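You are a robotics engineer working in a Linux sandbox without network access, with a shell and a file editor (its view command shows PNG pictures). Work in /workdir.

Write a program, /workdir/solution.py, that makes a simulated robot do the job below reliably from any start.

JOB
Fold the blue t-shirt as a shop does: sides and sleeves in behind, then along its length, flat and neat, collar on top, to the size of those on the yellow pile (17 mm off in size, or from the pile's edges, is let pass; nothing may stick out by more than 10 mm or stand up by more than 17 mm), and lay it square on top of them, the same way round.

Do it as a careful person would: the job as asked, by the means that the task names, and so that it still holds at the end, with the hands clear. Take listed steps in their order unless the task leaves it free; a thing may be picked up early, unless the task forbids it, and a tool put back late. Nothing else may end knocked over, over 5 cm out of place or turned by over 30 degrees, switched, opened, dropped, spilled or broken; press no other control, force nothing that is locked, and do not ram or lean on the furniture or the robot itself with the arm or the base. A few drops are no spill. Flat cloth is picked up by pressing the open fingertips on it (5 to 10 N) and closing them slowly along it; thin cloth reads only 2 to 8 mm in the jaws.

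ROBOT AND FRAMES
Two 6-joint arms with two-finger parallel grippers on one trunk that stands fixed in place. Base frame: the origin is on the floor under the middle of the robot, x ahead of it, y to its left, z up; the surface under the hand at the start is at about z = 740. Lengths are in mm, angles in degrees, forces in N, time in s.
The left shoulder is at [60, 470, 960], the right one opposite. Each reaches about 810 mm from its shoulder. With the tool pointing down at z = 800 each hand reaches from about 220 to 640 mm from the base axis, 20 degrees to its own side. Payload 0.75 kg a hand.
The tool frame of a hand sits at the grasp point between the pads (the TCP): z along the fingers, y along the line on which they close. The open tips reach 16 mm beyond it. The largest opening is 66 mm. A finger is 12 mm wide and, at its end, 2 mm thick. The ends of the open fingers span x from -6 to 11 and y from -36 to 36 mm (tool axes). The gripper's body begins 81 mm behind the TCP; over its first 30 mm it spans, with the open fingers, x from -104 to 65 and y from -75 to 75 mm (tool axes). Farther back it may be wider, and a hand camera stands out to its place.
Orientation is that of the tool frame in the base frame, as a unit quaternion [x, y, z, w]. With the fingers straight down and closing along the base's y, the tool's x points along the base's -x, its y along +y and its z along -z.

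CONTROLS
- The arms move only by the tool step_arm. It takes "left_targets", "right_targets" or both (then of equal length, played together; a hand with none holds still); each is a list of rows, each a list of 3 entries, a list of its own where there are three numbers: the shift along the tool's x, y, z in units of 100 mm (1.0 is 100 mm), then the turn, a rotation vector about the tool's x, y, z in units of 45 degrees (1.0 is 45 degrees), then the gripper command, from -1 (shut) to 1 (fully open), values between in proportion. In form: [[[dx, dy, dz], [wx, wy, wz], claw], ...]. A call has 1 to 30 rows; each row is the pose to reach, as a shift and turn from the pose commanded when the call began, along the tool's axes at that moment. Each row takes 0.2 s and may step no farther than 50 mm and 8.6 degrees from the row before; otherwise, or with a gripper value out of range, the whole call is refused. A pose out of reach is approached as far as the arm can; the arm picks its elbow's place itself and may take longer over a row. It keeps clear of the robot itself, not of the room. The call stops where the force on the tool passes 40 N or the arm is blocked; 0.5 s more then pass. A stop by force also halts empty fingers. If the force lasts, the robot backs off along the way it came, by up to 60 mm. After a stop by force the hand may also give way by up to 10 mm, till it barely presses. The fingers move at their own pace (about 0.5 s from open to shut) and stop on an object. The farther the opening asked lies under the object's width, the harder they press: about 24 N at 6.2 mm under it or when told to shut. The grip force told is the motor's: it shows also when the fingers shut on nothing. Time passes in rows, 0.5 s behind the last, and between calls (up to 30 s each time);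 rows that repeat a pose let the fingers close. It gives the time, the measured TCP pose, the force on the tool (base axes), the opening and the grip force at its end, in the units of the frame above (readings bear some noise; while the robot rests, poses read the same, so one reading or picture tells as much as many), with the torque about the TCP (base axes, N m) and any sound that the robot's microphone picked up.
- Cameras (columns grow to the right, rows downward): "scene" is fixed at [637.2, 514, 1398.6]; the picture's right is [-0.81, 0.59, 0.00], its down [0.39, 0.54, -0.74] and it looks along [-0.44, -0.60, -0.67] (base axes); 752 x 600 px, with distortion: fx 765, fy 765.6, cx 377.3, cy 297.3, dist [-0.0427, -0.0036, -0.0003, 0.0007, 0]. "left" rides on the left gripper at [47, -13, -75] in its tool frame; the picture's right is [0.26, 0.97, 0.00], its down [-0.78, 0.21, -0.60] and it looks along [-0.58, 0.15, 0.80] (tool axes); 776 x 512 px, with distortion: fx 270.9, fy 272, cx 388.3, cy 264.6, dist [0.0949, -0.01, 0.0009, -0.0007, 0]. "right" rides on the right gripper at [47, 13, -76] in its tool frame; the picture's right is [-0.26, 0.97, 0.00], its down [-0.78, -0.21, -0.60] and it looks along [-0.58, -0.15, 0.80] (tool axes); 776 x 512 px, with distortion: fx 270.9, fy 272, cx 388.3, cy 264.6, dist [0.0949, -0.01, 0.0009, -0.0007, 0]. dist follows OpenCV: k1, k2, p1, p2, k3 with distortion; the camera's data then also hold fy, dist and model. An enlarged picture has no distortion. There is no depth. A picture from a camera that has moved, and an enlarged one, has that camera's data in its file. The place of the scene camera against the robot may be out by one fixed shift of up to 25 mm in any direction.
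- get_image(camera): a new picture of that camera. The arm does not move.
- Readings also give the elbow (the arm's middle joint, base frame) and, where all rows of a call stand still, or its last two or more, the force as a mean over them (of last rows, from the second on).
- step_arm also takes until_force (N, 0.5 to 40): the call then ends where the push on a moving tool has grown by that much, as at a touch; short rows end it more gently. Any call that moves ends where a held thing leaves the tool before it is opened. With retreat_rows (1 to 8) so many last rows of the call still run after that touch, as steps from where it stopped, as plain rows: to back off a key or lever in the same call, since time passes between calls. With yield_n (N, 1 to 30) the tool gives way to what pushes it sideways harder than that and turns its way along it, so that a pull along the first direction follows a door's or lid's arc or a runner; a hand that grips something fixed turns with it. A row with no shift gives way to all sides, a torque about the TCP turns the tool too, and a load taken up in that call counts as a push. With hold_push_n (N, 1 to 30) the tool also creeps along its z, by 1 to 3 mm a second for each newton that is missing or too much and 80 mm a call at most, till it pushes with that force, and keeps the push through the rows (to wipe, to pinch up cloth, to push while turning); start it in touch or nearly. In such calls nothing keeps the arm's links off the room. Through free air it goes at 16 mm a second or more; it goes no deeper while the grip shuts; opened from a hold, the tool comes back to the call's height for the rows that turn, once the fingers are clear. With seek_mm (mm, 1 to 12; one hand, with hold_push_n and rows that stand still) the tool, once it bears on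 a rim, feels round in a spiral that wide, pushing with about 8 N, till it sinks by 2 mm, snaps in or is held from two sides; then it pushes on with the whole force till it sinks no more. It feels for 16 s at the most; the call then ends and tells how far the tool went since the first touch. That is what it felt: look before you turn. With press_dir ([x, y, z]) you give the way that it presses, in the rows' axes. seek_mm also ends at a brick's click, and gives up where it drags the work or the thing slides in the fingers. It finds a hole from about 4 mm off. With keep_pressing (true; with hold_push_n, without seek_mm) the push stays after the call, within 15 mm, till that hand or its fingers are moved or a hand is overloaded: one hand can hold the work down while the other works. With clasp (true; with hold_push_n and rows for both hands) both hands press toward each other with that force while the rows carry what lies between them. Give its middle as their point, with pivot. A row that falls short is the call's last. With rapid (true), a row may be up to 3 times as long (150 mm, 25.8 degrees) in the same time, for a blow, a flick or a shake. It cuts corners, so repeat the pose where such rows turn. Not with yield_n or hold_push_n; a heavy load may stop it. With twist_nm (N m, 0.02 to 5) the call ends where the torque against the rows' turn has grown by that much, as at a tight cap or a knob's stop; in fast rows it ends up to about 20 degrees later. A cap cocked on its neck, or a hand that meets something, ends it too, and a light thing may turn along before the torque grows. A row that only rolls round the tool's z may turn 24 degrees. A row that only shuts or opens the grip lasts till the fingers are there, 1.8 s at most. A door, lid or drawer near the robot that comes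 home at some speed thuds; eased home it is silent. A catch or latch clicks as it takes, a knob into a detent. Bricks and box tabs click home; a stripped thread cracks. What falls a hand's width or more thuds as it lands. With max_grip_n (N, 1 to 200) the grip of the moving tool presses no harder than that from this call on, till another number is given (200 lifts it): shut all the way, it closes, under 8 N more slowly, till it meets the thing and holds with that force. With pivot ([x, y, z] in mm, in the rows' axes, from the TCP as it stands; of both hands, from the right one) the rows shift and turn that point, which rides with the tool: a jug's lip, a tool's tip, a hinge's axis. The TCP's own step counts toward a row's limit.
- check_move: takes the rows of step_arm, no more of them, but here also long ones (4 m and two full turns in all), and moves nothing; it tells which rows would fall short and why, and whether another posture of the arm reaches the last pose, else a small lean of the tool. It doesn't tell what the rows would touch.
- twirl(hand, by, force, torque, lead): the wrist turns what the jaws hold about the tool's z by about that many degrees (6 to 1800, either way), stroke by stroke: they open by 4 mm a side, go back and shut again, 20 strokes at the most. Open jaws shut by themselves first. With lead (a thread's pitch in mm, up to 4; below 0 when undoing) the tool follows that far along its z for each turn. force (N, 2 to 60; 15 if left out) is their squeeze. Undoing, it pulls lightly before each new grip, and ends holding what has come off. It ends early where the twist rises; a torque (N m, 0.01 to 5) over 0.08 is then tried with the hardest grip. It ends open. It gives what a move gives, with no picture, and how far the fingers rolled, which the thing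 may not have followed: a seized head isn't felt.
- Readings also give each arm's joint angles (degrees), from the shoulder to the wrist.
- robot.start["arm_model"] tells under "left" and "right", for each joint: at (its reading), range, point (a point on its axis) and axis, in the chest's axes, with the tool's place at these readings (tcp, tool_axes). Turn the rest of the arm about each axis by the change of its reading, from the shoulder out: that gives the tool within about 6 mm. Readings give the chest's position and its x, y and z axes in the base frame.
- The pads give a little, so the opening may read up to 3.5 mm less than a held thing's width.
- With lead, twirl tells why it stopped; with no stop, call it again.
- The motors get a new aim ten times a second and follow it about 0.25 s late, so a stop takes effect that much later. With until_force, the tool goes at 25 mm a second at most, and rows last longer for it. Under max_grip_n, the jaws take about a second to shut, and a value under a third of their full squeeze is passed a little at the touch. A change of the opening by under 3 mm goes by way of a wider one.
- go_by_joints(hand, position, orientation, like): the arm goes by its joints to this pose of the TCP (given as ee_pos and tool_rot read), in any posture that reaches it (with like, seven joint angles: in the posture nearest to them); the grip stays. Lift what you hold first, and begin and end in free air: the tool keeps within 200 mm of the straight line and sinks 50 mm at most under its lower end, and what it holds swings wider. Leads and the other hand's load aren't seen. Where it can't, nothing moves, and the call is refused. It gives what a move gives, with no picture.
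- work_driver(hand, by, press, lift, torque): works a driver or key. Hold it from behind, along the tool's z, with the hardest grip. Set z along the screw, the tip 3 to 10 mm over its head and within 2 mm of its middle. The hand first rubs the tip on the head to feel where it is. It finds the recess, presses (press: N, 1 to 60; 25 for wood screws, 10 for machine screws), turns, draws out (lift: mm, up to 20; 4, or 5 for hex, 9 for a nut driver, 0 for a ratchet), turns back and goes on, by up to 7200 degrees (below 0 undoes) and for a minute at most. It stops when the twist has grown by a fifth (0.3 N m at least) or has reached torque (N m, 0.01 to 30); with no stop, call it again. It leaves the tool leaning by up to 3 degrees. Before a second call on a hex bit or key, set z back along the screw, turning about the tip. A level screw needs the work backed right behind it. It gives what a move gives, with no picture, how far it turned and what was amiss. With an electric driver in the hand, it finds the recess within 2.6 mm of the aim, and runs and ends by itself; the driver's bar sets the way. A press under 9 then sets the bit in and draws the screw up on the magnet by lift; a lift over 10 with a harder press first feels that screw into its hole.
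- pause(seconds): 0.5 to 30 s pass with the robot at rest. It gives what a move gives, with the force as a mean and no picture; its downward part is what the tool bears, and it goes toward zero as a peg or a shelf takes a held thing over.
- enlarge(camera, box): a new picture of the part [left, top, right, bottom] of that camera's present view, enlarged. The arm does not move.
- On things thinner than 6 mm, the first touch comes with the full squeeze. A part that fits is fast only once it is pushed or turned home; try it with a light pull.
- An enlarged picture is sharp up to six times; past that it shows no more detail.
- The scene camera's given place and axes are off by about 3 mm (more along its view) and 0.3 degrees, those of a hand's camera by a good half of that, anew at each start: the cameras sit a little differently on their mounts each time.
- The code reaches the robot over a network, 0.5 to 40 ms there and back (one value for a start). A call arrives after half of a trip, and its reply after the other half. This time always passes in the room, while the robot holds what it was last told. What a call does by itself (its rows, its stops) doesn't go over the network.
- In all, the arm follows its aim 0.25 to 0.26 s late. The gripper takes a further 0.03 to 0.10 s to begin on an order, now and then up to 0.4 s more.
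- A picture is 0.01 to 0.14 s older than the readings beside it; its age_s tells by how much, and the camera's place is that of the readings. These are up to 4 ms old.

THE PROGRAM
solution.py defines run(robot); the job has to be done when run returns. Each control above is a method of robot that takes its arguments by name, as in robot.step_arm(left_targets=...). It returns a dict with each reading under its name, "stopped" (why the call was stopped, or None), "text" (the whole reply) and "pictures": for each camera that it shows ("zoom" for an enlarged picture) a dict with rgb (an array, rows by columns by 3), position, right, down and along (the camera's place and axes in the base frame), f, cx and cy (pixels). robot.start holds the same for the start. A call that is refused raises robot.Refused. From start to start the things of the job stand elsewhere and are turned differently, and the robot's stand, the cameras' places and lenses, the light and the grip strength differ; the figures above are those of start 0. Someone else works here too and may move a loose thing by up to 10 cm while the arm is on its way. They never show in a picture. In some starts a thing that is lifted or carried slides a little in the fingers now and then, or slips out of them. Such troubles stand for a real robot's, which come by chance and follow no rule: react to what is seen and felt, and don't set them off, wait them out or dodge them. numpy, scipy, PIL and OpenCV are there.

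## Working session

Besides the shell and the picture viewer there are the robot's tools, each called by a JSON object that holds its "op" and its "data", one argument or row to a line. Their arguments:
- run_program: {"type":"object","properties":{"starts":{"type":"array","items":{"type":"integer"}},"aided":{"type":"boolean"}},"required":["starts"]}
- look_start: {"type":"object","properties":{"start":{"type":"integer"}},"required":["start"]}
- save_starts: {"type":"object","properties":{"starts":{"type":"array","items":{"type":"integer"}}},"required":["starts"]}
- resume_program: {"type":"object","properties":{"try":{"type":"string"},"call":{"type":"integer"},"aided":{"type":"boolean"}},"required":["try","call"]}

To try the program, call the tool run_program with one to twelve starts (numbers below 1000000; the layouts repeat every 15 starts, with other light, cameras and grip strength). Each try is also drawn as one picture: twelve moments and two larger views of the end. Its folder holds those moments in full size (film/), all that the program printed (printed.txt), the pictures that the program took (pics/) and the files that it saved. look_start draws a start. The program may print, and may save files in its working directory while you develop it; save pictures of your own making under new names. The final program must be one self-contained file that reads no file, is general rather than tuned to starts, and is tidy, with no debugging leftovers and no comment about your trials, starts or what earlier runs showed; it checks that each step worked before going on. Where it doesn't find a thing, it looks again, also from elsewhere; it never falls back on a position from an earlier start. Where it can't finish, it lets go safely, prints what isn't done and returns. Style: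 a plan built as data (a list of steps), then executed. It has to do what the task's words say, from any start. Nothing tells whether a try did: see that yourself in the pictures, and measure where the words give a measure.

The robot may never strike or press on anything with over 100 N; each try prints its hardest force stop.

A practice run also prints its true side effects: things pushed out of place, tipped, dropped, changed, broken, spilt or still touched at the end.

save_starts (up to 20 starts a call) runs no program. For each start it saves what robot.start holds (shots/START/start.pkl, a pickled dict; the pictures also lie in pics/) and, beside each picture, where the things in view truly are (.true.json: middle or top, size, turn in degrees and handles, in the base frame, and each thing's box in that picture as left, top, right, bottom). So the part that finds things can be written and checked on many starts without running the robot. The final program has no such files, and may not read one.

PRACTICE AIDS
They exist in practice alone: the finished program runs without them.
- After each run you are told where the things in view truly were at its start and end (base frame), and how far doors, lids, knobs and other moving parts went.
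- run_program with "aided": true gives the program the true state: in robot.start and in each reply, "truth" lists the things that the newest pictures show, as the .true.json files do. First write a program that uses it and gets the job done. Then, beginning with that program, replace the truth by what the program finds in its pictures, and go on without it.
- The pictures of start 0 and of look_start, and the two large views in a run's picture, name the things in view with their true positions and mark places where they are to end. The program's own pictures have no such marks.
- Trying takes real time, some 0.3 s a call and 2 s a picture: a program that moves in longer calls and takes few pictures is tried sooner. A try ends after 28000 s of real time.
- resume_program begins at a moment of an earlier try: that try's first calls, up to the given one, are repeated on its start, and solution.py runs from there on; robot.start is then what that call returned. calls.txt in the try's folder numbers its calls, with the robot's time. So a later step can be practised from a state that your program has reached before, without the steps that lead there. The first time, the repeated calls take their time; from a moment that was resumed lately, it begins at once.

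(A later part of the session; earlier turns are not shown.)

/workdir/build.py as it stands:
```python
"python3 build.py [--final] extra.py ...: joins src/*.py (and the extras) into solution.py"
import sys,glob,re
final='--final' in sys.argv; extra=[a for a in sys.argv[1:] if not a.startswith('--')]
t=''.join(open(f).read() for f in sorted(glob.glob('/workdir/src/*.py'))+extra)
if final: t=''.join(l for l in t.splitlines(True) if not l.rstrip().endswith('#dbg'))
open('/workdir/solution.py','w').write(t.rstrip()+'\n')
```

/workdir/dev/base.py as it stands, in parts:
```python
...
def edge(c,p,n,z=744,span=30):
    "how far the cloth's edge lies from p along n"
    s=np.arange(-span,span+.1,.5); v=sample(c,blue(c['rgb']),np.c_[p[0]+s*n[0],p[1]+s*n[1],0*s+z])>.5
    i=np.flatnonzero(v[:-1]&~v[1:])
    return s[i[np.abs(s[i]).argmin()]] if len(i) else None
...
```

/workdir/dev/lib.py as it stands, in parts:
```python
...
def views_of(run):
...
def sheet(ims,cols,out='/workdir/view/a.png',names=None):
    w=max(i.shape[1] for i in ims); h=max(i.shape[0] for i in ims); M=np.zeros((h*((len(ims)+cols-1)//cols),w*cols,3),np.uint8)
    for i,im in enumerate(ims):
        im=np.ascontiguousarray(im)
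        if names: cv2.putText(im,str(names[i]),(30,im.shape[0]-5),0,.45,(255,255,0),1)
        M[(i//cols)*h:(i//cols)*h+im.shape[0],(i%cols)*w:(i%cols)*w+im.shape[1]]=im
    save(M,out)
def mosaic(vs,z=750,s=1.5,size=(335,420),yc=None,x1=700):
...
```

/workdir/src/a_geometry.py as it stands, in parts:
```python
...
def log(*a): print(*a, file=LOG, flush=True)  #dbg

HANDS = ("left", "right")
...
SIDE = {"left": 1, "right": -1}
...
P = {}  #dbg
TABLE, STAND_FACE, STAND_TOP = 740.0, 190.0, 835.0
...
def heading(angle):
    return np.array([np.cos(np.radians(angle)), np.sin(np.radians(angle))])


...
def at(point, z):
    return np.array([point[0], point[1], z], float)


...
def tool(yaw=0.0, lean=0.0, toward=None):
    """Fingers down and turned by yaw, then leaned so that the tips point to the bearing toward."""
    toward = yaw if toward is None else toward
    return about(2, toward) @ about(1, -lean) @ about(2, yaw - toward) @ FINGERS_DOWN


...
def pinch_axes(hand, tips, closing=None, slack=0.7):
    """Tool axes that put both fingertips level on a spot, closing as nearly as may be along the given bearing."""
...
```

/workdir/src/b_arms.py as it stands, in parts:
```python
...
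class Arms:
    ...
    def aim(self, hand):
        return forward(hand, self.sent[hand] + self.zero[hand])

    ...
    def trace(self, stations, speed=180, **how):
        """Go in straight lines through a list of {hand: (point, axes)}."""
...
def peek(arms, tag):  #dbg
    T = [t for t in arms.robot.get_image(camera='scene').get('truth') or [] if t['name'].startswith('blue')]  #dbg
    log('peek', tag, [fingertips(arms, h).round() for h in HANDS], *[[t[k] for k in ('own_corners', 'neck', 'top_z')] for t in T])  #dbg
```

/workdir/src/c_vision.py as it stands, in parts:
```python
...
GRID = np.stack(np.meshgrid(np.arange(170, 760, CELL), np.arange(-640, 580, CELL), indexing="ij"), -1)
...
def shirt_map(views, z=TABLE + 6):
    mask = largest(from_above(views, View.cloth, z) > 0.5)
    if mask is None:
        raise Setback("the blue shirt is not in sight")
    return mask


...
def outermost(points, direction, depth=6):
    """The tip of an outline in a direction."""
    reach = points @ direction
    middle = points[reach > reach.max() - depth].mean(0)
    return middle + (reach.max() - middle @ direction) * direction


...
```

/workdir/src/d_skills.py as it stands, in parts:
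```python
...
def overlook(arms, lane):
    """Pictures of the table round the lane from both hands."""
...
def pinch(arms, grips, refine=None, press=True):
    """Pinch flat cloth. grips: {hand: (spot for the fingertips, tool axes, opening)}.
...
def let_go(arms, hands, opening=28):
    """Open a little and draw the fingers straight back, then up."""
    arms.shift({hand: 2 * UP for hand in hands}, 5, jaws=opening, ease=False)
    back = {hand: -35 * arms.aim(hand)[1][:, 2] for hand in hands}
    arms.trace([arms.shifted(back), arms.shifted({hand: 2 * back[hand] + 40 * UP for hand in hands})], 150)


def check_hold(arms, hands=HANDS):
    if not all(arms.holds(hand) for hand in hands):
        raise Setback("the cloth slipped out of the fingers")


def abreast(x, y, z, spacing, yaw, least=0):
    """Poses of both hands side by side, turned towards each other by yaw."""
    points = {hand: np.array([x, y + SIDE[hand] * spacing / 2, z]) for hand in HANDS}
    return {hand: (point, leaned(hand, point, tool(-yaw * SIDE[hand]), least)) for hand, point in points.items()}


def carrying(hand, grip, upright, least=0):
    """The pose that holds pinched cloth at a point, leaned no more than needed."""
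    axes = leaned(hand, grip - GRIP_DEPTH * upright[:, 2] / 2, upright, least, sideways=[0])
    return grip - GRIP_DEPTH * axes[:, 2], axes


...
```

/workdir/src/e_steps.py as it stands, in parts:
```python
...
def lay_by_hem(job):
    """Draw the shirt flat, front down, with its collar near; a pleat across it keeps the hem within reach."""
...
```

```bash
cd /workdir; cat src/e_steps.py src/f_plan.py; cat dev/resume.py dev/last.sh dev/lib.py
```

```text
# ---------------------------------------------------------------- steps

class Job:
    """What the steps hand on to one another."""

    def __init__(self, robot):
        self.arms = Arms(robot)
        self.lane = 0.0
        self.first_pinch = None
        self.holder = None
        self.held_by_tip = False
        self.hem_hand = None
        self.span = None

    @property
    def centre(self):
        return float(np.clip(self.lane - 35, -140, 0))

    @property
    def middle(self):
        """The part of the lane where both hands reach the far corners."""
        return float(np.clip(self.lane, -170, 60))


def calibrate(job):
    arms, views = job.arms, {hand: [] for hand in HANDS}
    for hand in HANDS:
        arms.take_aim(hand)
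    for x, y, z, yaw, lean in ((330, 300, 1100, 0, 0), (420, 340, 1130, 65, 45), (400, 300, 1000, 20, 15),
                               (330, 260, 970, -65, 15), (330, 280, 1100, -95, 30)):
        arms.swing({hand: (mirrored(hand, x, y, z), tool(SIDE[hand] * yaw, lean)) for hand in HANDS}, jaws=OPEN)
        for hand in HANDS:
            views[hand].append(arms.look(hand))
    for hand in HANDS:
        arms.zero[hand] = joint_zeros(views[hand])
    job.lane = free_lane(views["left"] + views["right"])
    log('zero', arms.zero, 'lane', job.lane)  #dbg


def lift(job, hand):
    """Raise one hand with its cloth towards the middle of the lane."""
    arms = job.arms
    above = at((arms.place(hand)[:2] + (440, job.middle / 2)) / 2, 1080)
    arms.trace([arms.shifted({hand: 70 * UP}), {hand: (above, leaned(hand, above, tool(bearing(hand, above)), 30))}])


def pick_up(job):
    arms = job.arms
    if job.first_pinch:
        (hand, spot), heights, job.first_pinch = job.first_pinch, [TABLE], None
    else:
        views = overlook(arms, job.lane)
        depth = ndimage.distance_transform_edt(shirt_map(views, TABLE + 25))
        inner = GRID[depth > 0.6 * depth.max()]
        spot = inner[np.linalg.norm(inner - (400, 0), axis=1).argmin()]
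        hand, heights = "left" if spot[1] > 0 else "right", [TABLE + 25, TABLE]
    arms.swing({OTHER[hand]: rest_pose(OTHER[hand])})
    for z in heights:
        if pinch(arms, {hand: (at(spot, z), pinch_axes(hand, at(spot, z)), 50)}, press=z == TABLE):
            break
    check_hold(arms, [hand])
    lift(job, hand)
    job.holder, job.held_by_tip, job.hem_hand = hand, False, None


def take_diagonal(job):
    """From tip to lowest tip, until the hands hold a hem corner and the opposite sleeve."""
    arms = job.arms
    for _ in range(7):
        hang(arms, job.holder)
        span = grab_lowest(arms, job.holder)
        log('span', span)  #dbg
        if span is None:
            continue
        points = {hand: np.array([470, job.middle / 2 + SIDE[hand] * max(span - 50, 240) / 2, 1230]) for hand in HANDS}
        arms.swing({hand: (point, leaned(hand, point, tool(bearing(hand, point)), 40)) for hand, point in points.items()})
        check_hold(arms)
        if job.held_by_tip and span > 440:
            job.span = span
            return
        arms.shift({job.holder: 20 * UP}, 40, jaws=OPEN)
        job.holder, job.held_by_tip, job.hem_hand = OTHER[job.holder], True, None
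    raise Setback("the shirt does not hang out to its full length")


def take_sleeves(job):
    """Lay the loose sleeve on the table and change the hem corner for it: it lies on that corner's side."""
    arms = job.arms

    def station(x, z):
        return abreast(x, job.middle, z, job.span - 10, 50 if x > 450 else 70, 15 if x > 450 else 0)

    arms.trace([station(520, 1140)], rest=3)
    arms.trace([station(515, 1080), station(400, 920), station(325, 860), station(285, 835)], 160)
    check_hold(arms)
    hand = job.hem_hand or job.holder
    let_go(arms, [hand])
    point = np.array([400, job.middle + SIDE[hand] * 200, 1150])
    arms.swing({hand: (point, leaned(hand, point, tool(-25 * SIDE[hand], 12)))}, jaws=OPEN)
    view = arms.look(hand)
    points = GRID[shirt_map([view])]
    points = points[SIDE[hand] * (points[:, 1] - job.middle) > -170]
    tip = outermost(points, heading(0), 12)
    log('far tip', hand, tip - (0, job.middle))  #dbg
    if SIDE[hand] * (tip[1] - job.middle) < 0:
        job.holder = job.hem_hand = OTHER[hand]
        lift(job, job.holder)
        return take_diagonal
    tip = outermost(points, heading(15 * SIDE[hand]))
    outward = angle_of(tip - points[np.linalg.norm(points - tip, axis=1) < 50].mean(0))
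    spot = at(tip - 14 * heading(outward), TABLE)
    pinch(arms, {hand: (spot, pinch_axes(hand, spot, outward, 1.5), 44)})
    check_hold(arms)
    arms.shift({hand: 80 * UP for hand in HANDS})


def lay_by_sleeves(job):
    """Spread the hem out, away from the robot."""
    arms = job.arms

    def station(x, z):
        return abreast(x, job.middle, z, 400, 50 if x > 450 else 70, 15 if x > 450 else 0)

    arms.trace([station(430, 1100), station(515, 1170)], rest=4)
    arms.trace([station(510, 1100), station(380, 935), station(315, 870), station(280, 825)], 160)
    check_hold(arms)
    let_go(arms, HANDS)


def take_hem(job):
    """Pinch both hem corners, provided that the front lies down; else begin again with the hands changed over."""
    arms = job.arms
    views = overlook(arms, job.middle)
    mask = shirt_map(views)
    points = GRID[mask]
    points = points[points[:, 0] > points[:, 0].max() - 130]
    corners = {hand: outermost(points, heading(40 * SIDE[hand])) for hand in HANDS}
    across, middle = corners["left"] - corners["right"], (corners["left"] + corners["right"]) / 2
    ahead = angle_of(across) - 90
    log('hem', corners, length(across), ahead, 'print', print_area(views, mask))  #dbg
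    if not 270 < length(across) < 350 or abs(ahead) > 30:
        raise Setback("the hem does not lie spread out")
    if print_area(views, mask) > 250:
        hand = "left" if middle[1] > 0 else "right"
        job.first_pinch = hand, middle - 70 * heading(ahead) - 100 * heading(ahead + 90 * SIDE[hand])
        return pick_up
    outward = {hand: ahead + 45 * SIDE[hand] for hand in HANDS}
    spots = {hand: at(corners[hand] - 6 * heading(outward[hand]), TABLE) for hand in HANDS}
    pinch(arms, {hand: (spots[hand], pinch_axes(hand, spots[hand], outward[hand]), 34) for hand in HANDS},
          closer_tip(outward, 6))
    check_hold(arms)
    job.span = length(fingertips(arms, "left") - fingertips(arms, "right"))
    arms.shift({hand: 70 * UP for hand in HANDS})


def lay_by_hem(job):
    """Draw the shirt flat, front down, with its collar near; a pleat across it keeps the hem within reach."""
    arms = job.arms

    def station(x, height):
        return abreast(x, job.centre, TABLE + 32 + height, job.span + 10, 60)

    arms.trace([station(440, 250), station(330, 460), station(255, 460)], rest=4)
    arms.trace([station(x, height) for x, height in P.get('lay', ((270, 430), (430, 360), (570, 215)))], 140)
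    peek(arms, 'drag')  #dbg
    arms.trace([station(x, height) for x, height in ((570, 165), (525, 115), (555, 65), (615, 10))], 120)
    check_hold(arms)
    let_go(arms, HANDS)


def fold_sleeve(job, hand):
    arms = job.arms
    points = GRID[shirt_map(overlook(arms, job.centre))]
    top = points[:, 0].min()
    if hand == "left":
        job.line = np.mean(np.percentile(points[points[:, 0] < top + 25, 1], [2, 98]))
    upper = points[points[:, 0] < top + 200]
    tip = outermost(upper, heading(68 * SIDE[hand]), 10)
    outward = 65 * SIDE[hand]
    spot = at(tip - 6 * heading(outward), TABLE)
    log('sleeve', hand, top, job.line, tip)  #dbg
    pinch(arms, {hand: (spot, pinch_axes(hand, spot, outward), 44)})
    check_hold(arms, [hand])
    axes = arms.aim(hand)[1]
    fold = job.line + SIDE[hand] * 95
    reach = abs(spot[1] - fold)
    path = [(0.85, 0.35), (0.3, 0.75), (-0.3, 0.65), (-0.8, 0.3), (-0.95, 0.14)]
    arms.trace([{hand: carrying(hand, np.array([spot[0], fold + SIDE[hand] * reach * a, TABLE + 18 + reach * b]), axes)}
                for a, b in path], 120)
    peek(arms, 'sleeve')  #dbg
    let_go(arms, [hand])


def fold_left_sleeve(job):
    return fold_sleeve(job, "left")


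def fold_right_sleeve(job):
    return fold_sleeve(job, "right")


def fold_hem(job):
    """Bring the hem's corners in over the back, then over to the collar."""
    arms = job.arms
    points = GRID[shirt_map(overlook(arms, job.centre))]
    top = points[:, 0].min()
    line = np.mean(np.percentile(points[points[:, 0] < top + 70, 1], [2, 98]))
    points = points[points[:, 0] > points[:, 0].max() - 90]
    outward = {hand: 45 * SIDE[hand] for hand in HANDS}
    spots = {hand: at(outermost(points, heading(outward[hand])) - 6 * heading(outward[hand]), TABLE) for hand in HANDS}
    log('hem', top, line, spots)  #dbg
    pinch(arms, {hand: (spots[hand], pinch_axes(hand, spots[hand], outward[hand]), 34) for hand in HANDS})
    check_hold(arms)

    def station(x, aside, height, lean=45, yaw=45):
        return {hand: carrying(hand, np.array([top + x, line + SIDE[hand] * aside, TABLE + 18 + height]),
                               tool(-yaw * SIDE[hand]), lean) for hand in HANDS}

    for part in P['hem']:  #dbg
        arms.trace([station(*s) for s in part], 100); peek(arms, part[-1])  #dbg
    let_go(arms, HANDS)


def take_packet(job):
    arms = job.arms
    views = overlook(arms, job.centre)
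    peek(arms, 'end')  #dbg

# ---------------------------------------------------------------- plan

PLAN = [
    ("find the joints' errors and the free part of the table", calibrate),
    ("pick the shirt up", pick_up),
    ("hold it by a hem corner and the opposite sleeve", take_diagonal),
    ("hold it by both sleeves", take_sleeves),
    ("spread the hem out", lay_by_sleeves),
    ("hold it by both hem corners", take_hem),
    ("lay it flat, front down", lay_by_hem),
    ("fold the left side and sleeve in", fold_left_sleeve),
    ("fold the right side and sleeve in", fold_right_sleeve),
    ("fold it along its length", fold_hem),
    ("hold the packet by its collar end", take_packet),
]
MOST_STEPS = 70


def recover(job):
    """After a setback: the step to go on with."""
    arms = job.arms
    holding = [hand for hand in HANDS if arms.holds(hand)]
    free = [hand for hand in HANDS if hand not in holding[:1]]
    let_go(arms, free, OPEN)
    arms.swing({hand: rest_pose(hand) for hand in free})
    if not holding:
        return pick_up
    job.holder, job.held_by_tip, job.hem_hand = holding[0], False, None
    lift(job, job.holder)
    return take_diagonal


def run(robot):
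    job = Job(robot)
    actions = [action for _, action in PLAN]
    index = 0
    if 'RESUME' in globals(): index = RESUME(job, actions)  #dbg
    for _ in range(MOST_STEPS):
        name, action = PLAN[index]
        log('=====', action.__name__, 'call', robot._n, 't', job.arms.reading.get('time'))  #dbg
        pickle.dump(({k: v for k, v in vars(job).items() if k != 'arms'}, dict({k: getattr(job.arms, k) for k in ('zero', 'sent', 'jaws')}, reading={k: v for k, v in job.arms.reading.items() if k != 'pictures'}), action.__name__), open('state_%d.pkl' % robot._n, 'wb'))  #dbg
        if action.__name__ in globals().get('STOP_AT', ()): return  #dbg
        try:
            again = action(job)
        except Setback as setback:
            print(f"{name}: {setback}")
            log('SETBACK', setback)  #dbg
            job.setbacks = getattr(job, 'setbacks', 0) + 1  #dbg
            if job.setbacks > globals().get('SETBACKS', 0): return  #dbg
            again = recover(job)
        index = actions.index(again) if again else index + 1
        if index == len(PLAN):
            log('===== end call', robot._n)  #dbg
            return
"python3 dev/resume.py RUN CALL(state number) [STEP] [python lines...] : builds solution.py that goes on from that state"
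import sys,base64,subprocess,pickle
run,n=sys.argv[1:3]; raw=open(f'/workdir/runs/{run}/state_{n}.pkl','rb').read()
step=sys.argv[3] if len(sys.argv)>3 and sys.argv[3]!='-' else pickle.loads(raw)[2]
open('/workdir/dev/_r.py','w').write(f'''
import base64
STATE=pickle.loads(base64.b64decode({base64.b64encode(raw)!r}))
def RESUME(job,actions):
    vars(job).update(STATE[0]); vars(job.arms).update(STATE[1]); job.setbacks=0
    return [a.__name__ for a in actions].index({step!r})
_run=run
def run(robot):
    robot.start=STATE[1]['reading']; _run(robot)
'''+'\n'.join(open(a).read() if a.endswith('.py') else a for a in sys.argv[4:])+'\n')
subprocess.run(['python3','/workdir/build.py','/workdir/dev/_r.py']); tm=pickle.loads(raw)[1]['reading']['time']; print('resume',run,'call',[l.split()[0] for l in open(f'/workdir/runs/{run}/calls.txt') if l.split()[0].isdigit() and abs(float(l.split()[1])-tm)<.11],step)
#!/bin/bash
# last.sh STEP scene-idx hand-idx [z]
cd /workdir; R=${R:-$(ls runs | tail -1)}; echo $R
dev/sl.sh $R $1 | grep -v "^left_\|^right_\|joints allow\|^chest" | sed 's/\. *\]/]/g; s/\.,/,/g; s/  */ /g; s/(\[/[/g; s/\])/]/g; s/, /,/g'
[ -n "$2" ] && python3 dev/sc.py $R "$2" "$3" $4
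import sys,os,glob,json,re,numpy as np,cv2,runpy
from PIL import Image
sys.path.insert(0,'/workdir/dev')
from util import load,save
_c=os.getcwd(); os.chdir('/tmp')
exec(''.join(open(f).read() for f in sorted(glob.glob('/workdir/src/*.py'))))
os.chdir(_c)
def log(*a): print(*a)
def views_of(run):
    "views of a try, from its log"
    L=[(m.group(1),int(m.group(2)),json.loads(m.group(3))) for m in re.finditer(r'look (\w+) (\d+) (.*)',open(run+'/log.txt').read())]
    fs=sorted(f for f in glob.glob(run+'/pics/*.png') if re.search(r'\d_(left|right).png',f))[-len(L):]
    V=[]
    for f,(h,n,(q,z)) in zip(fs,L):
        assert h in f,(f,h)
        v=View(h,load(f),np.array(q),np.array(z)); v.n=n; v.f=f; V.append(v)
    return V
def top(v,z=742,xr=(170,720),yr=(-450,450),s=1.5,dim=True):
    xs=np.arange(xr[1],xr[0],-s); ys=np.arange(yr[1],yr[0],-s)
    P=np.stack(list(np.meshgrid(xs,ys,indexing='ij'))+[np.full((len(xs),len(ys)),z)],-1)
    c,r,ok=v.project(P); im=cv2.remap(v.rgb,np.float32(c),np.float32(r),cv2.INTER_LINEAR)
    if dim: im[~ok]=im[~ok]//2
    for x in range(200,800,100): cv2.line(im,(0,int((xr[1]-x)/s)),(8,int((xr[1]-x)/s)),(0,255,0)); cv2.putText(im,str(x),(9,int((xr[1]-x)/s)+4),0,.35,(0,255,0))
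    for y in range(-600,700,100): cv2.line(im,(int((yr[1]-y)/s),0),(int((yr[1]-y)/s),8),(0,255,0)); cv2.putText(im,str(y),(int((yr[1]-y)/s)-10,18),0,.35,(0,255,0))
    return im
def raw(v,k=.5): return cv2.resize(v.rgb[::-1,::-1],None,fx=k,fy=k,interpolation=cv2.INTER_AREA)
def sheet(ims,cols,out='/workdir/view/a.png',names=None):
    w=max(i.shape[1] for i in ims); h=max(i.shape[0] for i in ims); M=np.zeros((h*((len(ims)+cols-1)//cols),w*cols,3),np.uint8)
    for i,im in enumerate(ims):
        im=np.ascontiguousarray(im)
        if names: cv2.putText(im,str(names[i]),(30,im.shape[0]-5),0,.45,(255,255,0),1)
        M[(i//cols)*h:(i//cols)*h+im.shape[0],(i%cols)*w:(i%cols)*w+im.shape[1]]=im
    save(M,out)
def mosaic(vs,z=750,s=1.5,size=(335,420),yc=None,x1=700):
    if yc is None:
        try: yc=GRID[shirt_map(vs,z)][:,1].mean()
        except Setback: yc=0
    xs=x1-s*np.arange(size[0]); ys=yc+s*size[1]/2-s*np.arange(size[1])
    Pn=np.stack(list(np.meshgrid(xs,ys,indexing='ij'))+[np.full(size,z)],-1); T=np.zeros(size+(3,)); W=np.zeros(size)
    for v in vs:
        c,r,ok=v.project(Pn); d=np.linalg.norm(Pn-v.position,axis=-1); w=ok*((v.position[2]-z)/d)**30/d**2
        T+=w[...,None]*cv2.remap(v.rgb,np.float32(c),np.float32(r),cv2.INTER_CUBIC); W+=w
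    im=np.uint8(T/np.maximum(W,1e-300)[...,None])
    for x in range(200,800,50): cv2.line(im,(0,int((x1-x)/s)),(6,int((x1-x)/s)),(0,255,0)); x%100 or cv2.putText(im,str(x),(7,int((x1-x)/s)+4),0,.35,(0,120,0))
    for y in range(-600,700,50): cv2.line(im,(int((ys[0]-y)/s),0),(int((ys[0]-y)/s),6),(0,255,0)); y%100 or cv2.putText(im,str(y),(int((ys[0]-y)/s)-10,16),0,.35,(0,120,0))
    return im
```

```bash
cd /workdir; cat dev/sc.py dev/sl.sh; cat dev/p.py; ls dev; ls runs | tail -8; cat dev/e_steps_slay.py | sed -n 150,260p
```

```text
"python3 dev/sc.py RUN [scene idx list] [hand idx list] : scene pictures + top views"
import sys; sys.path.insert(0,'/workdir/dev')
from lib import *
run='/workdir/runs/'+sys.argv[1]
fs=sorted(glob.glob(run+'/pics/*scene.png'))
ims=[cv2.resize(load(fs[i])['rgb'],(420,335),interpolation=cv2.INTER_AREA) for i in eval(sys.argv[2])]
N=[os.path.basename(fs[i]) for i in eval(sys.argv[2])]
if len(sys.argv)>3:
    V=views_of(run)
    for g in eval(sys.argv[3]):
        vs=[V[i] for i in g]; z=float(sys.argv[4]) if len(sys.argv)>4 else 750
        ims.append(mosaic(vs,z)); N.append(vs[0].n)
sheet([np.uint8(255*(i/255.)**.75) for i in ims],3,names=N)
#!/bin/bash
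# short log
grep -v "^  look" runs/$1/log.txt | sed -n "/===== ${2:-pick_up}/,\$p" | grep -v "${3:-^  t=}" | sed "s/'//g; s/\.0\b//g; s/own_corners: //; s/array//g" | uniq | cut -c1-190
P['hem']=[[(320,140,60,30),(330,80,110,42),(330,32,110)],[(280,32,170),(210,32,200)],[(110,32,130),(10,32,35)]]
_r.py
base.py
e_steps_slay.py
exp10.py
exp11.py
exp12.py
exp13.py
exp14.py
exp15.py
exp16.py
exp17.py
exp18.py
exp19.py
exp2.py
exp3.py
exp4.py
exp5.py
exp6.py
exp7.py
exp8.py
exp9.py
last.sh
lib.py
log.txt
manh.py
mock.py
mock2.py
mont.py
ov.py
p.py
resume.py
sc.py
sl.sh
stubs.py
t1.py
t2.py
t3.py
t4.py
util.py
x1.py
x2.py
x3.py
033_start7
034_start1
034_start7
035_start7
036_start7
037_start7
038_start7
039_start7
        hand = "left" if middle[1] > 0 else "right"
        job.first_pinch = hand, middle - 70 * heading(ahead) - 100 * heading(ahead + 90 * SIDE[hand])
        return pick_up
    outward = {hand: ahead + 45 * SIDE[hand] for hand in HANDS}
    spots = {hand: at(corners[hand] - 6 * heading(outward[hand]), TABLE) for hand in HANDS}
    pinch(arms, {hand: (spots[hand], pinch_axes(hand, spots[hand], outward[hand]), 34) for hand in HANDS},
          closer_tip(outward, 6))
    check_hold(arms)
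    job.span = length(fingertips(arms, "left") - fingertips(arms, "right"))
    arms.shift({hand: 70 * UP for hand in HANDS})


def lay_by_hem(job):
    """Lay the shirt front up with its collar away; a pleat across it keeps both ends within reach."""
    arms = job.arms

    def station(x, z):
        return abreast(x, job.strip - 15 * SIDE[job.far], z, job.span + 6, 55 if x > 500 else 75)

    arms.trace([station(440, 1000), station(450, 1230)])
    arms.trace([station(590, 1230)], 120, rest=4)
    arms.trace([station(x, z) for x, z in ((580, 1195), (520, 1130), (385, 975), (375, 935), (405, 890), (365, 850),
                                           (285, 790))], 140)
    check_hold(arms)
    let_go(arms, HANDS)


def take_fold_line(job):
    """Pinch hem and shoulder on the line along which the first side is to fold."""
    arms, far, near = job.arms, job.far, OTHER[job.far]
    points = GRID[shirt_map(overlook(arms, job.strip))]
    hem = points[:, 0].min()

    def centre(first, last):
        rows = points[(points[:, 0] > hem + first) & (points[:, 0] < hem + last)]
        return np.mean(np.percentile(rows[:, 1], [2, 98]))

    def end(y, sign):
        return np.array([sign * np.percentile(sign * points[np.abs(points[:, 1] - y) < 8, 0], 99), y, TABLE])

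    near_spot = end(centre(10, 50) + SIDE[near] * P.get('gn', 72), -1) + (5, 0, 0)
    far_spot = end(centre(110, 170) + SIDE[near] * P.get('gf', 95), 1) - (14, 0, 0)
    log('fold line', near_spot, far_spot)  #dbg
    pinch(arms, {near: (near_spot, pinch_axes(near, near_spot, 0), 50),
                 far: (far_spot, pinch_axes(far, far_spot, 90), 32)})
    check_hold(arms)
    arms.shift({hand: 90 * UP for hand in HANDS})


def fold_station(job, aside, height, span=405, lean=30, twist=0):
    """Both hands on the fold line, so far aside from the strip's middle towards the first fold.

    The hem's end makes a smaller fold than the shoulders'.
    """
    far, near = job.far, OTHER[job.far]
    along, across = heading(19 * SIDE[far]), heading(19 * SIDE[far] + 90 * SIDE[near])
    taper = P.get('taper', 0.12)
    drop = taper * min(height, 200)
    return {near: carrying(near, at((432, job.strip) + aside * (1 - taper) * across - span / 2 * along, TABLE + height - drop + 14 * (height < 100)),
                           tool((109 + twist) * SIDE[far]), lean),
            far: carrying(far, at((432, job.strip) + aside * (1 + taper / 2) * across + span / 2 * along, TABLE + height + drop / 2),
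                          tool(5 * SIDE[far]), 42)}


def fold_sides(job):
    """The hanging shirt is laid down one way and then back, over both its sides."""
    arms = job.arms
    for how, path in P['paths']:  #dbg
        arms.trace([fold_station(job, 60, 230, 370), fold_station(job, 60, 400, **how)], rest=2)
        for part in path:  #dbg
            arms.trace([fold_station(job, *s[:2], **dict(how, **(s[2] if len(s) > 2 else {}))) for s in part], 110); peek(arms, how)  #dbg
    check_hold(arms)
    let_go(arms, HANDS)


def take_middle(job):
    arms = job.arms
    views = overlook(arms, job.strip)
    arms.robot.get_image(camera='scene')  #dbg
```

View /workdir/view/a.png

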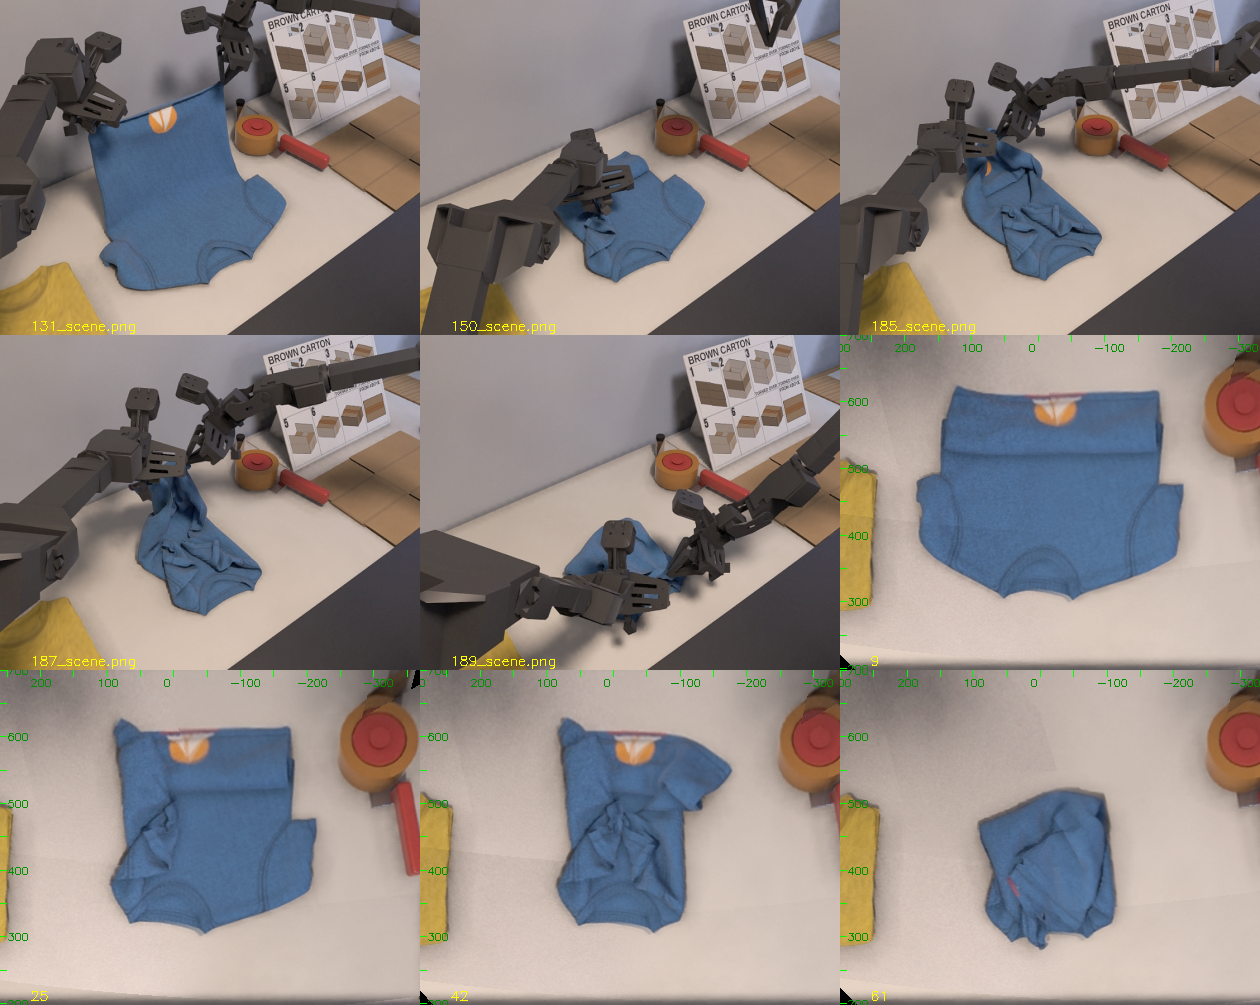

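View /workdir/start0/pics/000_scene.png

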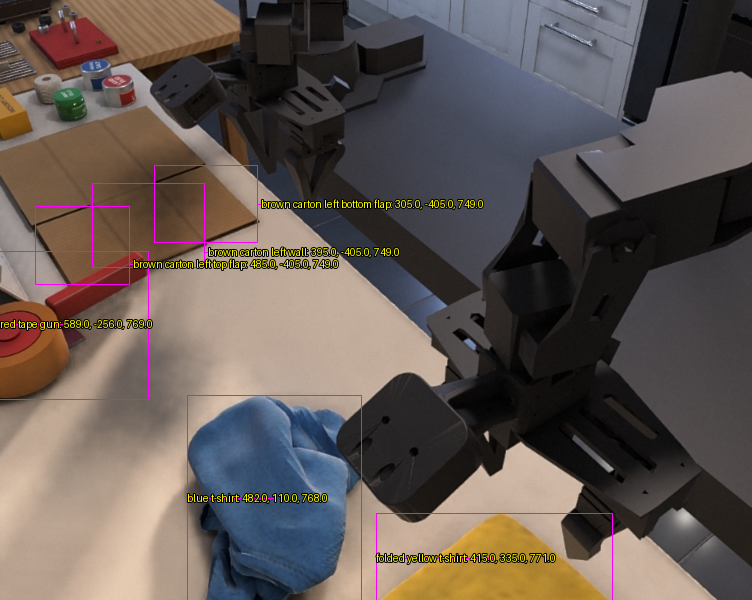

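```bash
cd /workdir; R=runs/039_start7; ls $R $R/film | head -60; dev/sl.sh 039_start7 lay_by_hem | cut -c1-170; which gcc g++ cc clang; python3 -c "import numba" 
```

```text
runs/039_start7:
calls.txt
film
film.png
log.txt
pics
printed.txt
solution.py
state_1.pkl
state_23.pkl
state_40.pkl
state_59.pkl
state_7.pkl

runs/039_start7/film:
00_181s.png
01_191s.png
02_203s.png
03_214s.png
04_224s.png
05_236s.png
06_249s.png
07_263s.png
08_269s.png
09_272s.png
10_289s.png
11_289s.png
===== lay_by_hem call 1 t 182.7
peek drag [([570., 112., 958.]), ([ 568., -179.,  960.])] [[[567, -175, 956], [568, 119, 968], [435, 145, 741], [412, -186, 741]], [320, 6, 742], 979]
===== fold_left_sleeve call 7 t 203
  truth {[[615, -172, 742], [624, 127, 743], [435, 145, 741], [413, -186, 741]], neck: [320, 6, 742], lies_open: 0.68, top_z: 776}
sleeve left 306 -11 [475.5 181.8]
pinch miss {left: ([ 0.9, -0.1, -0. ])}
peek sleeve [([473.,   3., 759.]), ([ 293., -201., 1157.])] [[[613, -166, 742], [619, 81, 765], [452, 45, 774], [413, -186, 741]], [325, 14, 742], 810]
===== fold_right_sleeve call 23 t 227.1
  truth {[[613, -166, 742], [621, 85, 759], [446, 44, 777], [413, -186, 741]], neck: [324, 14, 742], lies_open: 0.52, top_z: 807}
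sleeve right 308 -11 [ 470.  -213.6]
pinch miss {right: ([ 1. , -2.4,  3.5])}
peek sleeve [([ 295.,  134., 1154.]), ([464., -18., 757.])] [[[551, -164, 742], [621, 77, 760], [443, 36, 777], [426, -53, 781]], [324, 0, 742], 806]
===== fold_hem call 40 t 252.3
  truth {[[553, -168, 742], [621, 78, 759], [443, 38, 777], [423, -48, 779]], neck: [324, 0, 742], lies_open: 0.39, top_z: 806}
hem 310 -14 {left: ([620.2,  71.3, 740. ]), right: ([ 562.2, -159.3,  740. ])}
pinch miss {left: ([ 2.9, -1. ,  6.3]), right: ([ 2.3, -1.7,  5.4])}
peek (330, 32, 110) [([639.,  21., 848.]), ([639., -49., 847.])] [[[630, -52, 838], [638, 28, 857], [445, 46, 778], [426, -48, 778]], [325, -1, 742], 860]
peek (210, 32, 200) [([522.,  19., 928.]), ([524., -48., 932.])] [[[515, -51, 924], [522, 26, 938], [445, 46, 777], [426, -48, 778]], [325, -1, 742], 942]
peek (10, 32, 35) [([324.,  18., 787.]), ([323., -48., 787.])] [[[315, -53, 778], [325, 24, 796], [397, 52, 767], [404, -48, 771]], [309, -8, 742], 803]
===== take_packet call 59 t 285.1
  truth {[[310, -46, 753], [285, 1, 754], [399, 51, 768], [406, -50, 770]], neck: [309, -8, 742], lies_open: 0.25, top_z: 802}
peek end [([ 296.,  133., 1152.]), ([ 295., -200., 1157.])] [[[310, -46, 753], [285, 1, 754], [399, 51, 768], [406, -50, 770]], [309, -8, 742], 802]
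===== end call 66which: no gcc in (/usr/local/sbin:/usr/local/bin:/usr/sbin:/usr/bin:/sbin:/bin)
which: no g++ in (/usr/local/sbin:/usr/local/bin:/usr/sbin:/usr/bin:/sbin:/bin)
which: no cc in (/usr/local/sbin:/usr/local/bin:/usr/sbin:/usr/bin:/sbin:/bin)
which: no clang in (/usr/local/sbin:/usr/local/bin:/usr/sbin:/usr/bin:/sbin:/bin)
Traceback (most recent call last):
  File "<string>", line 1, in <module>
    import numba
ModuleNotFoundError: No module named 'numba'
```

View /workdir/runs/039_start7/film/07_263s.png

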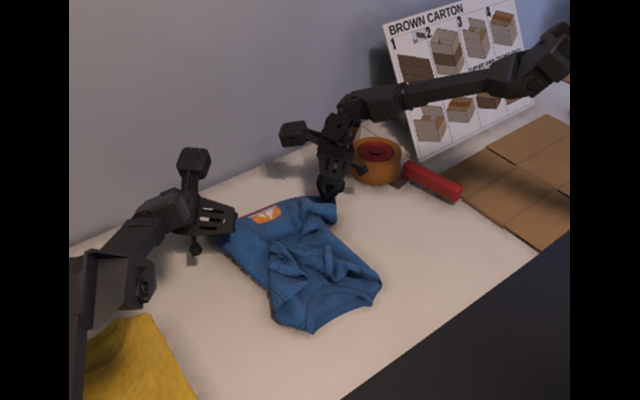

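View /workdir/runs/039_start7/film/05_236s.png

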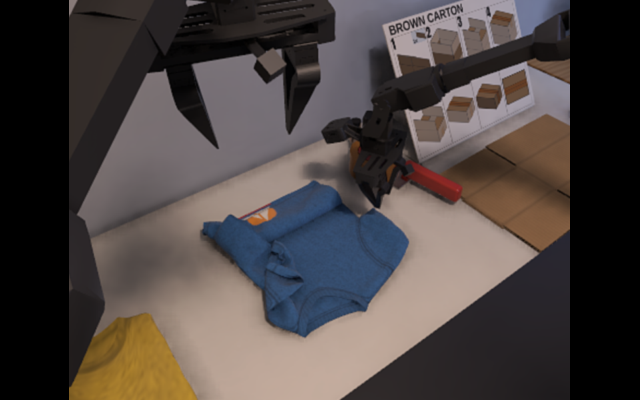

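```bash
cd /workdir; python3 - <<'E'
s=open('src/e_steps.py').read()
i=s.index('def lay_by_hem'); 
new='''def lay_by_hem(job):
    """Draw the shirt flat, front down, with its collar at the table's near edge."""
    arms = job.arms

    def station(x, height):
        return abreast(x, job.centre, TABLE + 32 + height, job.span + 10, 60 if x < 500 else 45)

    arms.trace([station(440, 250), station(300, 470), station(215, 470)], rest=4)
    peek(arms, 'hang')  #dbg
    arms.trace([station(x, height) for x, height in P['lay']], 140)
    check_hold(arms)
    let_go(arms, HANDS)


def fold_sleeve(job, hand):
    arms = job.arms
    points = GRID[shirt_map(overlook(arms, job.centre))]
    top = points[:, 0].min()
    if hand == "left":
        job.line = np.mean(np.percentile(points[points[:, 0] < top + 25, 1], [2, 98]))
    tip = outermost(points[np.abs(points[:, 0] - top - P['sx']) < 10], heading(90 * SIDE[hand]), 4)
    outward = 90 * SIDE[hand]
    spot = at(tip - 8 * heading(outward), TABLE)
    log('sleeve', hand, top, job.line, tip)  #dbg
    pinch(arms, {hand: (spot, pinch_axes(hand, spot, outward), 44)})
    check_hold(arms, [hand])
    axes = arms.aim(hand)[1]
    fold = job.line + SIDE[hand] * P['fold']
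    reach = abs(spot[1] - fold)
    path = [(0.85, 0.35), (0.3, 0.75), (-0.3, 0.65), (-0.8, 0.3), (-1, 0.14)]
    arms.trace([{hand: carrying(hand, np.array([spot[0], fold + SIDE[hand] * reach * a, TABLE + 18 + reach * b]), axes)}
                for a, b in path], 120)
    peek(arms, 'sleeve')  #dbg
    let_go(arms, [hand])


def fold_left_sleeve(job):
    return fold_sleeve(job, "left")


def fold_right_sleeve(job):
    return fold_sleeve(job, "right")


def fold_hem(job):
    """Bring the hem over to the collar."""
    arms = job.arms
    points = GRID[shirt_map(overlook(arms, job.centre))]
    top = points[:, 0].min()
    line = np.mean(np.percentile(points[points[:, 0] < top + 70, 1], [2, 98]))
    spots = {hand: at(outermost(points[np.abs(points[:, 1] - line - SIDE[hand] * P['hy']) < 8], heading(0)) - (5, 0), TABLE)
             for hand in HANDS}
    log('hem', top, line, spots)  #dbg
    pinch(arms, {hand: (spots[hand], pinch_axes(hand, spots[hand], 30 * SIDE[hand]), 44) for hand in HANDS})
    check_hold(arms)

    def station(x, aside, height, lean=25, yaw=60):
        return {hand: carrying(hand, np.array([top + x, line + SIDE[hand] * aside, TABLE + 18 + height]),
                               tool(-yaw * SIDE[hand]), lean) for hand in HANDS}

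    for part in P['hem']:  #dbg
        arms.trace([station(*s) for s in part], 100); peek(arms, part[-1])  #dbg
    let_go(arms, HANDS)


def take_packet(job):
    arms = job.arms
    views = overlook(arms, job.centre)
    peek(arms, 'end')  #dbg
'''
open('src/e_steps.py','w').write(s[:i]+new)
E
cat > dev/p.py <<'E'
P.update(lay=[(212,385),(300,350),(450,225),(580,95),(655,8)],sx=115,fold=97,hy=72)
P['hem']=[[(420,74,40),(340,76,130),(235,76,205)],[(130,76,140)],[(10,76,45)]]
E
python3 dev/resume.py 034_start7 104 - dev/p.py
```

```text
resume 034_start7 call ['103'] lay_by_hem
```

{"op": "resume_program", "data": {
  "try": "034_start7",
  "call": 103,
  "aided": true
}}

```text
start 7: the program ran to its end; ended at 249 s after 41 calls; force stops 0; side effects: none; picture: runs/040_start7/film.png
truly, at the start (base frame, mm): blue t-shirt middle [423.0, 50.0, 768.0], its own corners (two of the hem, then the upper outer ends) [[493.0, 16.0, 742.0], [396.0, 16.0, 741.0], [459.0, 129.0, 741.0], [460.0, 83.0, 777.0]], the middle of its top edge [447.0, 87.0, 769.0], 22% lying open; folded yellow t-shirt middle [399.0, 338.0, 771.0], turned -90.0 degrees; folded yellow t-shirt middle [409.0, 341.0, 750.0], turned -93.0 degrees; red tape gun middle [539.0, -306.0, 769.0], turned 10.0 degrees
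truly, at the end (base frame, mm): blue t-shirt middle [429.0, -17.0, 748.0], its own corners (two of the hem, then the upper outer ends) [[614.0, -178.0, 744.0], [638.0, 115.0, 752.0], [318.0, 24.0, 758.0], [329.0, -55.0, 769.0]], the middle of its top edge [236.0, -13.0, 742.0], 58% lying open
truly, parts that move: brown carton left top flap turns from 90 (shut) to 0 (open) degrees: 0 at the start, 0 to 0 on the way, 0 at the end; brown carton left wall turns from 90 (shut) to 0 (open) degrees: 2 at the start, 2 to 2 on the way, 2 at the end; brown carton front top flap turns from 90 (shut) to 0 (open) degrees: 0 at the start, 0 to 0 on the way, 0 at the end; brown carton left bottom flap turns from 90 (shut) to 0 (open) degrees: 0 at the start, 0 to 0 on the way, 0 at the end; brown carton front bottom flap turns from 90 (shut) to 0 (open) degrees: 0 at the start, 0 to 0 on the way, 0 at the end; light switch rocker turns from -7 (shut) to 7 (open) degrees: 7 at the start, 7 to 7 on the way, 7 at the end
fold it along its length: the left hand cannot pinch at [633.  45. 740.]
```

```bash
cd /workdir; dev/last.sh lay_by_hem "[-7,-6,-5,-4,-3,-2,-1]" "[range(0,4),range(4,8),range(8,12),range(12,16)]" 752
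```

```text
040_start7
===== lay_by_hem call 1 t 182.7
peek hang [[ 222,109,1216],[ 220,-177,1218]] [[[218,-177,1215],[222,117,1225],[250,138,866],[250,-185,859]],[231,1,794],1236]
===== fold_left_sleeve call 6 t 201.9
 truth {[[659,-175,742],[663,125,751],[334,142,741],[342,-195,741]],neck: [242,-4,742],lies_open: 0.93,top_z: 765}
sleeve left 230 -15 [343.5 176]
pinch miss {left: [-1.1,-0.8,2.1]}
peek sleeve [[343,4,754],[ 293,-200,1157]] [[[656,-172,742],[644,124,752],[323,25,753],[342,-195,741]],[241,4,742],778]
===== fold_right_sleeve call 21 t 220.4
 truth {[[656,-172,742],[644,124,752],[323,24,759],[342,-195,741]],neck: [241,4,742],lies_open: 0.76,top_z: 776}
sleeve right 228 -15 [ 344.7 -212]
pinch miss {right: [ 0.8,-0.1,5.7]}
peek sleeve [[ 296,135,1153],[344,-30,758]] [[[614,-177,746],[638,115,752],[319,24,759],[333,-50,759]],[236,-13,742],781]
===== fold_hem call 36 t 244.2
 truth {[[614,-178,744],[638,115,752],[318,24,758],[329,-55,769]],neck: [236,-13,742],lies_open: 0.58,top_z: 781}
hem 220 -27 {left: [633,45,740],right: [639. ,-98.3,740]}
SETBACK the left hand cannot pinch at [633. 45. 740]Traceback (most recent call last):
  File "/workdir/dev/sc.py", line 6, in <module>
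    ims=[cv2.resize(load(fs[i])['rgb'],(420,335),interpolation=cv2.INTER_AREA) for i in eval(sys.argv[2])]
                         ~~^^^
IndexError: list index out of range
```

```bash
cd /workdir; python3 dev/sc.py 040_start7 "[-3,-2,-1]" "[range(0,4),range(4,8),range(8,12)]" 750
```

```text
(no output)
```

View /workdir/view/a.png

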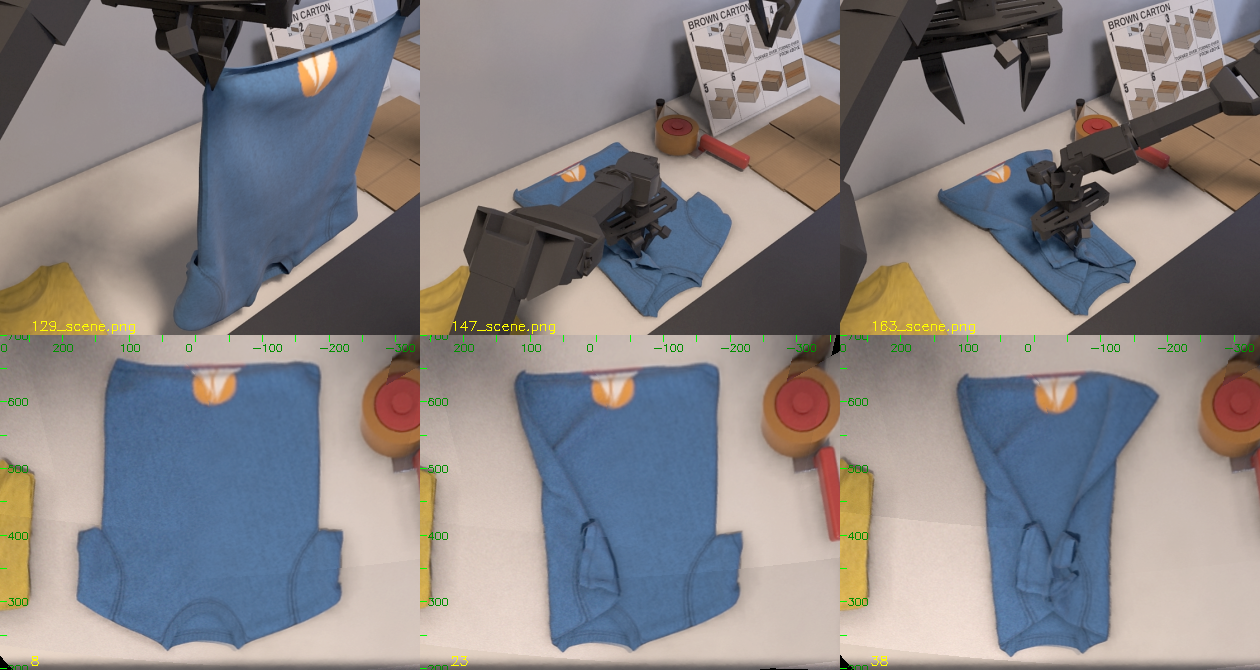

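```bash
cd /workdir; for r in runs/0[0-3]*; do [ -f $r/log.txt ] && grep -H "^hem\|print" $r/log.txt | cut -c1-40,120-200 | head -2; done | head -40; grep -o "lies_open': 0\.[6-9][0-9]*" -r runs/*/log.txt | sort -u | head -50
```

```text
runs/034_start1/log.txt:hem {'left': arr4378647383 print 0.0
runs/034_start7/log.txt:hem {'left': arr46434326744 print 108.0
runs/039_start7/log.txt:hem 310.0 -14.0 }
runs/007_start0/log.txt:lies_open': 0.65
runs/007_start0/log.txt:lies_open': 0.66
runs/007_start0/log.txt:lies_open': 0.68
runs/007_start0/log.txt:lies_open': 0.73
runs/007_start14/log.txt:lies_open': 0.62
runs/007_start14/log.txt:lies_open': 0.64
runs/007_start7/log.txt:lies_open': 0.63
runs/007_start7/log.txt:lies_open': 0.64
runs/007_start7/log.txt:lies_open': 0.65
runs/007_start7/log.txt:lies_open': 0.68
runs/007_start7/log.txt:lies_open': 0.78
runs/008_start7/log.txt:lies_open': 0.64
runs/009_start7/log.txt:lies_open': 0.64
runs/010_start7/log.txt:lies_open': 0.64
runs/010_start7/log.txt:lies_open': 0.72
runs/010_start7/log.txt:lies_open': 0.75
runs/024_start7/log.txt:lies_open': 0.91
runs/024_start7/log.txt:lies_open': 0.92
runs/028_start7/log.txt:lies_open': 0.77
runs/028_start7/log.txt:lies_open': 0.85
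runs/033_start10/log.txt:lies_open': 0.61
runs/034_start7/log.txt:lies_open': 0.62
runs/034_start7/log.txt:lies_open': 0.71
runs/035_start7/log.txt:lies_open': 0.71
runs/036_start7/log.txt:lies_open': 0.69
runs/037_start7/log.txt:lies_open': 0.7
runs/039_start7/log.txt:lies_open': 0.68
runs/040_start7/log.txt:lies_open': 0.76
runs/040_start7/log.txt:lies_open': 0.93
```

```bash
cd /workdir; cat > dev/v1.py <<'E'
import sys; sys.path.insert(0,'/workdir/dev')
from lib import *
ims=[];N=[]
for r,gs in (('034_start1',[range(-4,0)]),('034_start7',None),('024_start7',None),('028_start7',None)):
    try: V=views_of('/workdir/runs/'+r)
    except Exception as e: print(r,e); continue
    print(r,[(i,v.n) for i,v in enumerate(V)][-24:])
    ns=[v.n for v in V]
    gs=[range(i,i+4) for i in range(len(V)-3) if ns[i+3]-ns[i]==4 and ns[i+1]-ns[i]==1 and i>9]
    for g in gs[-3:]:
        ims.append(mosaic([V[i] for i in g],750)); N.append(r+' %d'%V[g[0]].n)
sheet([np.uint8(255*(i/255.)**.75) for i in ims[:9]],3,names=N)
E
python3 dev/v1.py
```

```text
034_start1 [(6, 14), (7, 15), (8, 17), (9, 18), (10, 20), (11, 21), (12, 23), (13, 24), (14, 34), (15, 36), (16, 38), (17, 40), (18, 47), (19, 49), (20, 51), (21, 60), (22, 64), (23, 66), (24, 68), (25, 77), (26, 90), (27, 91), (28, 93), (29, 94)]
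034_start7 [(12, 23), (13, 24), (14, 34), (15, 36), (16, 38), (17, 40), (18, 47), (19, 49), (20, 51), (21, 60), (22, 64), (23, 66), (24, 68), (25, 77), (26, 90), (27, 91), (28, 93), (29, 94), (30, 97), (31, 98), (32, 111), (33, 112), (34, 114), (35, 115)]
024_start7 []
028_start7 []
```

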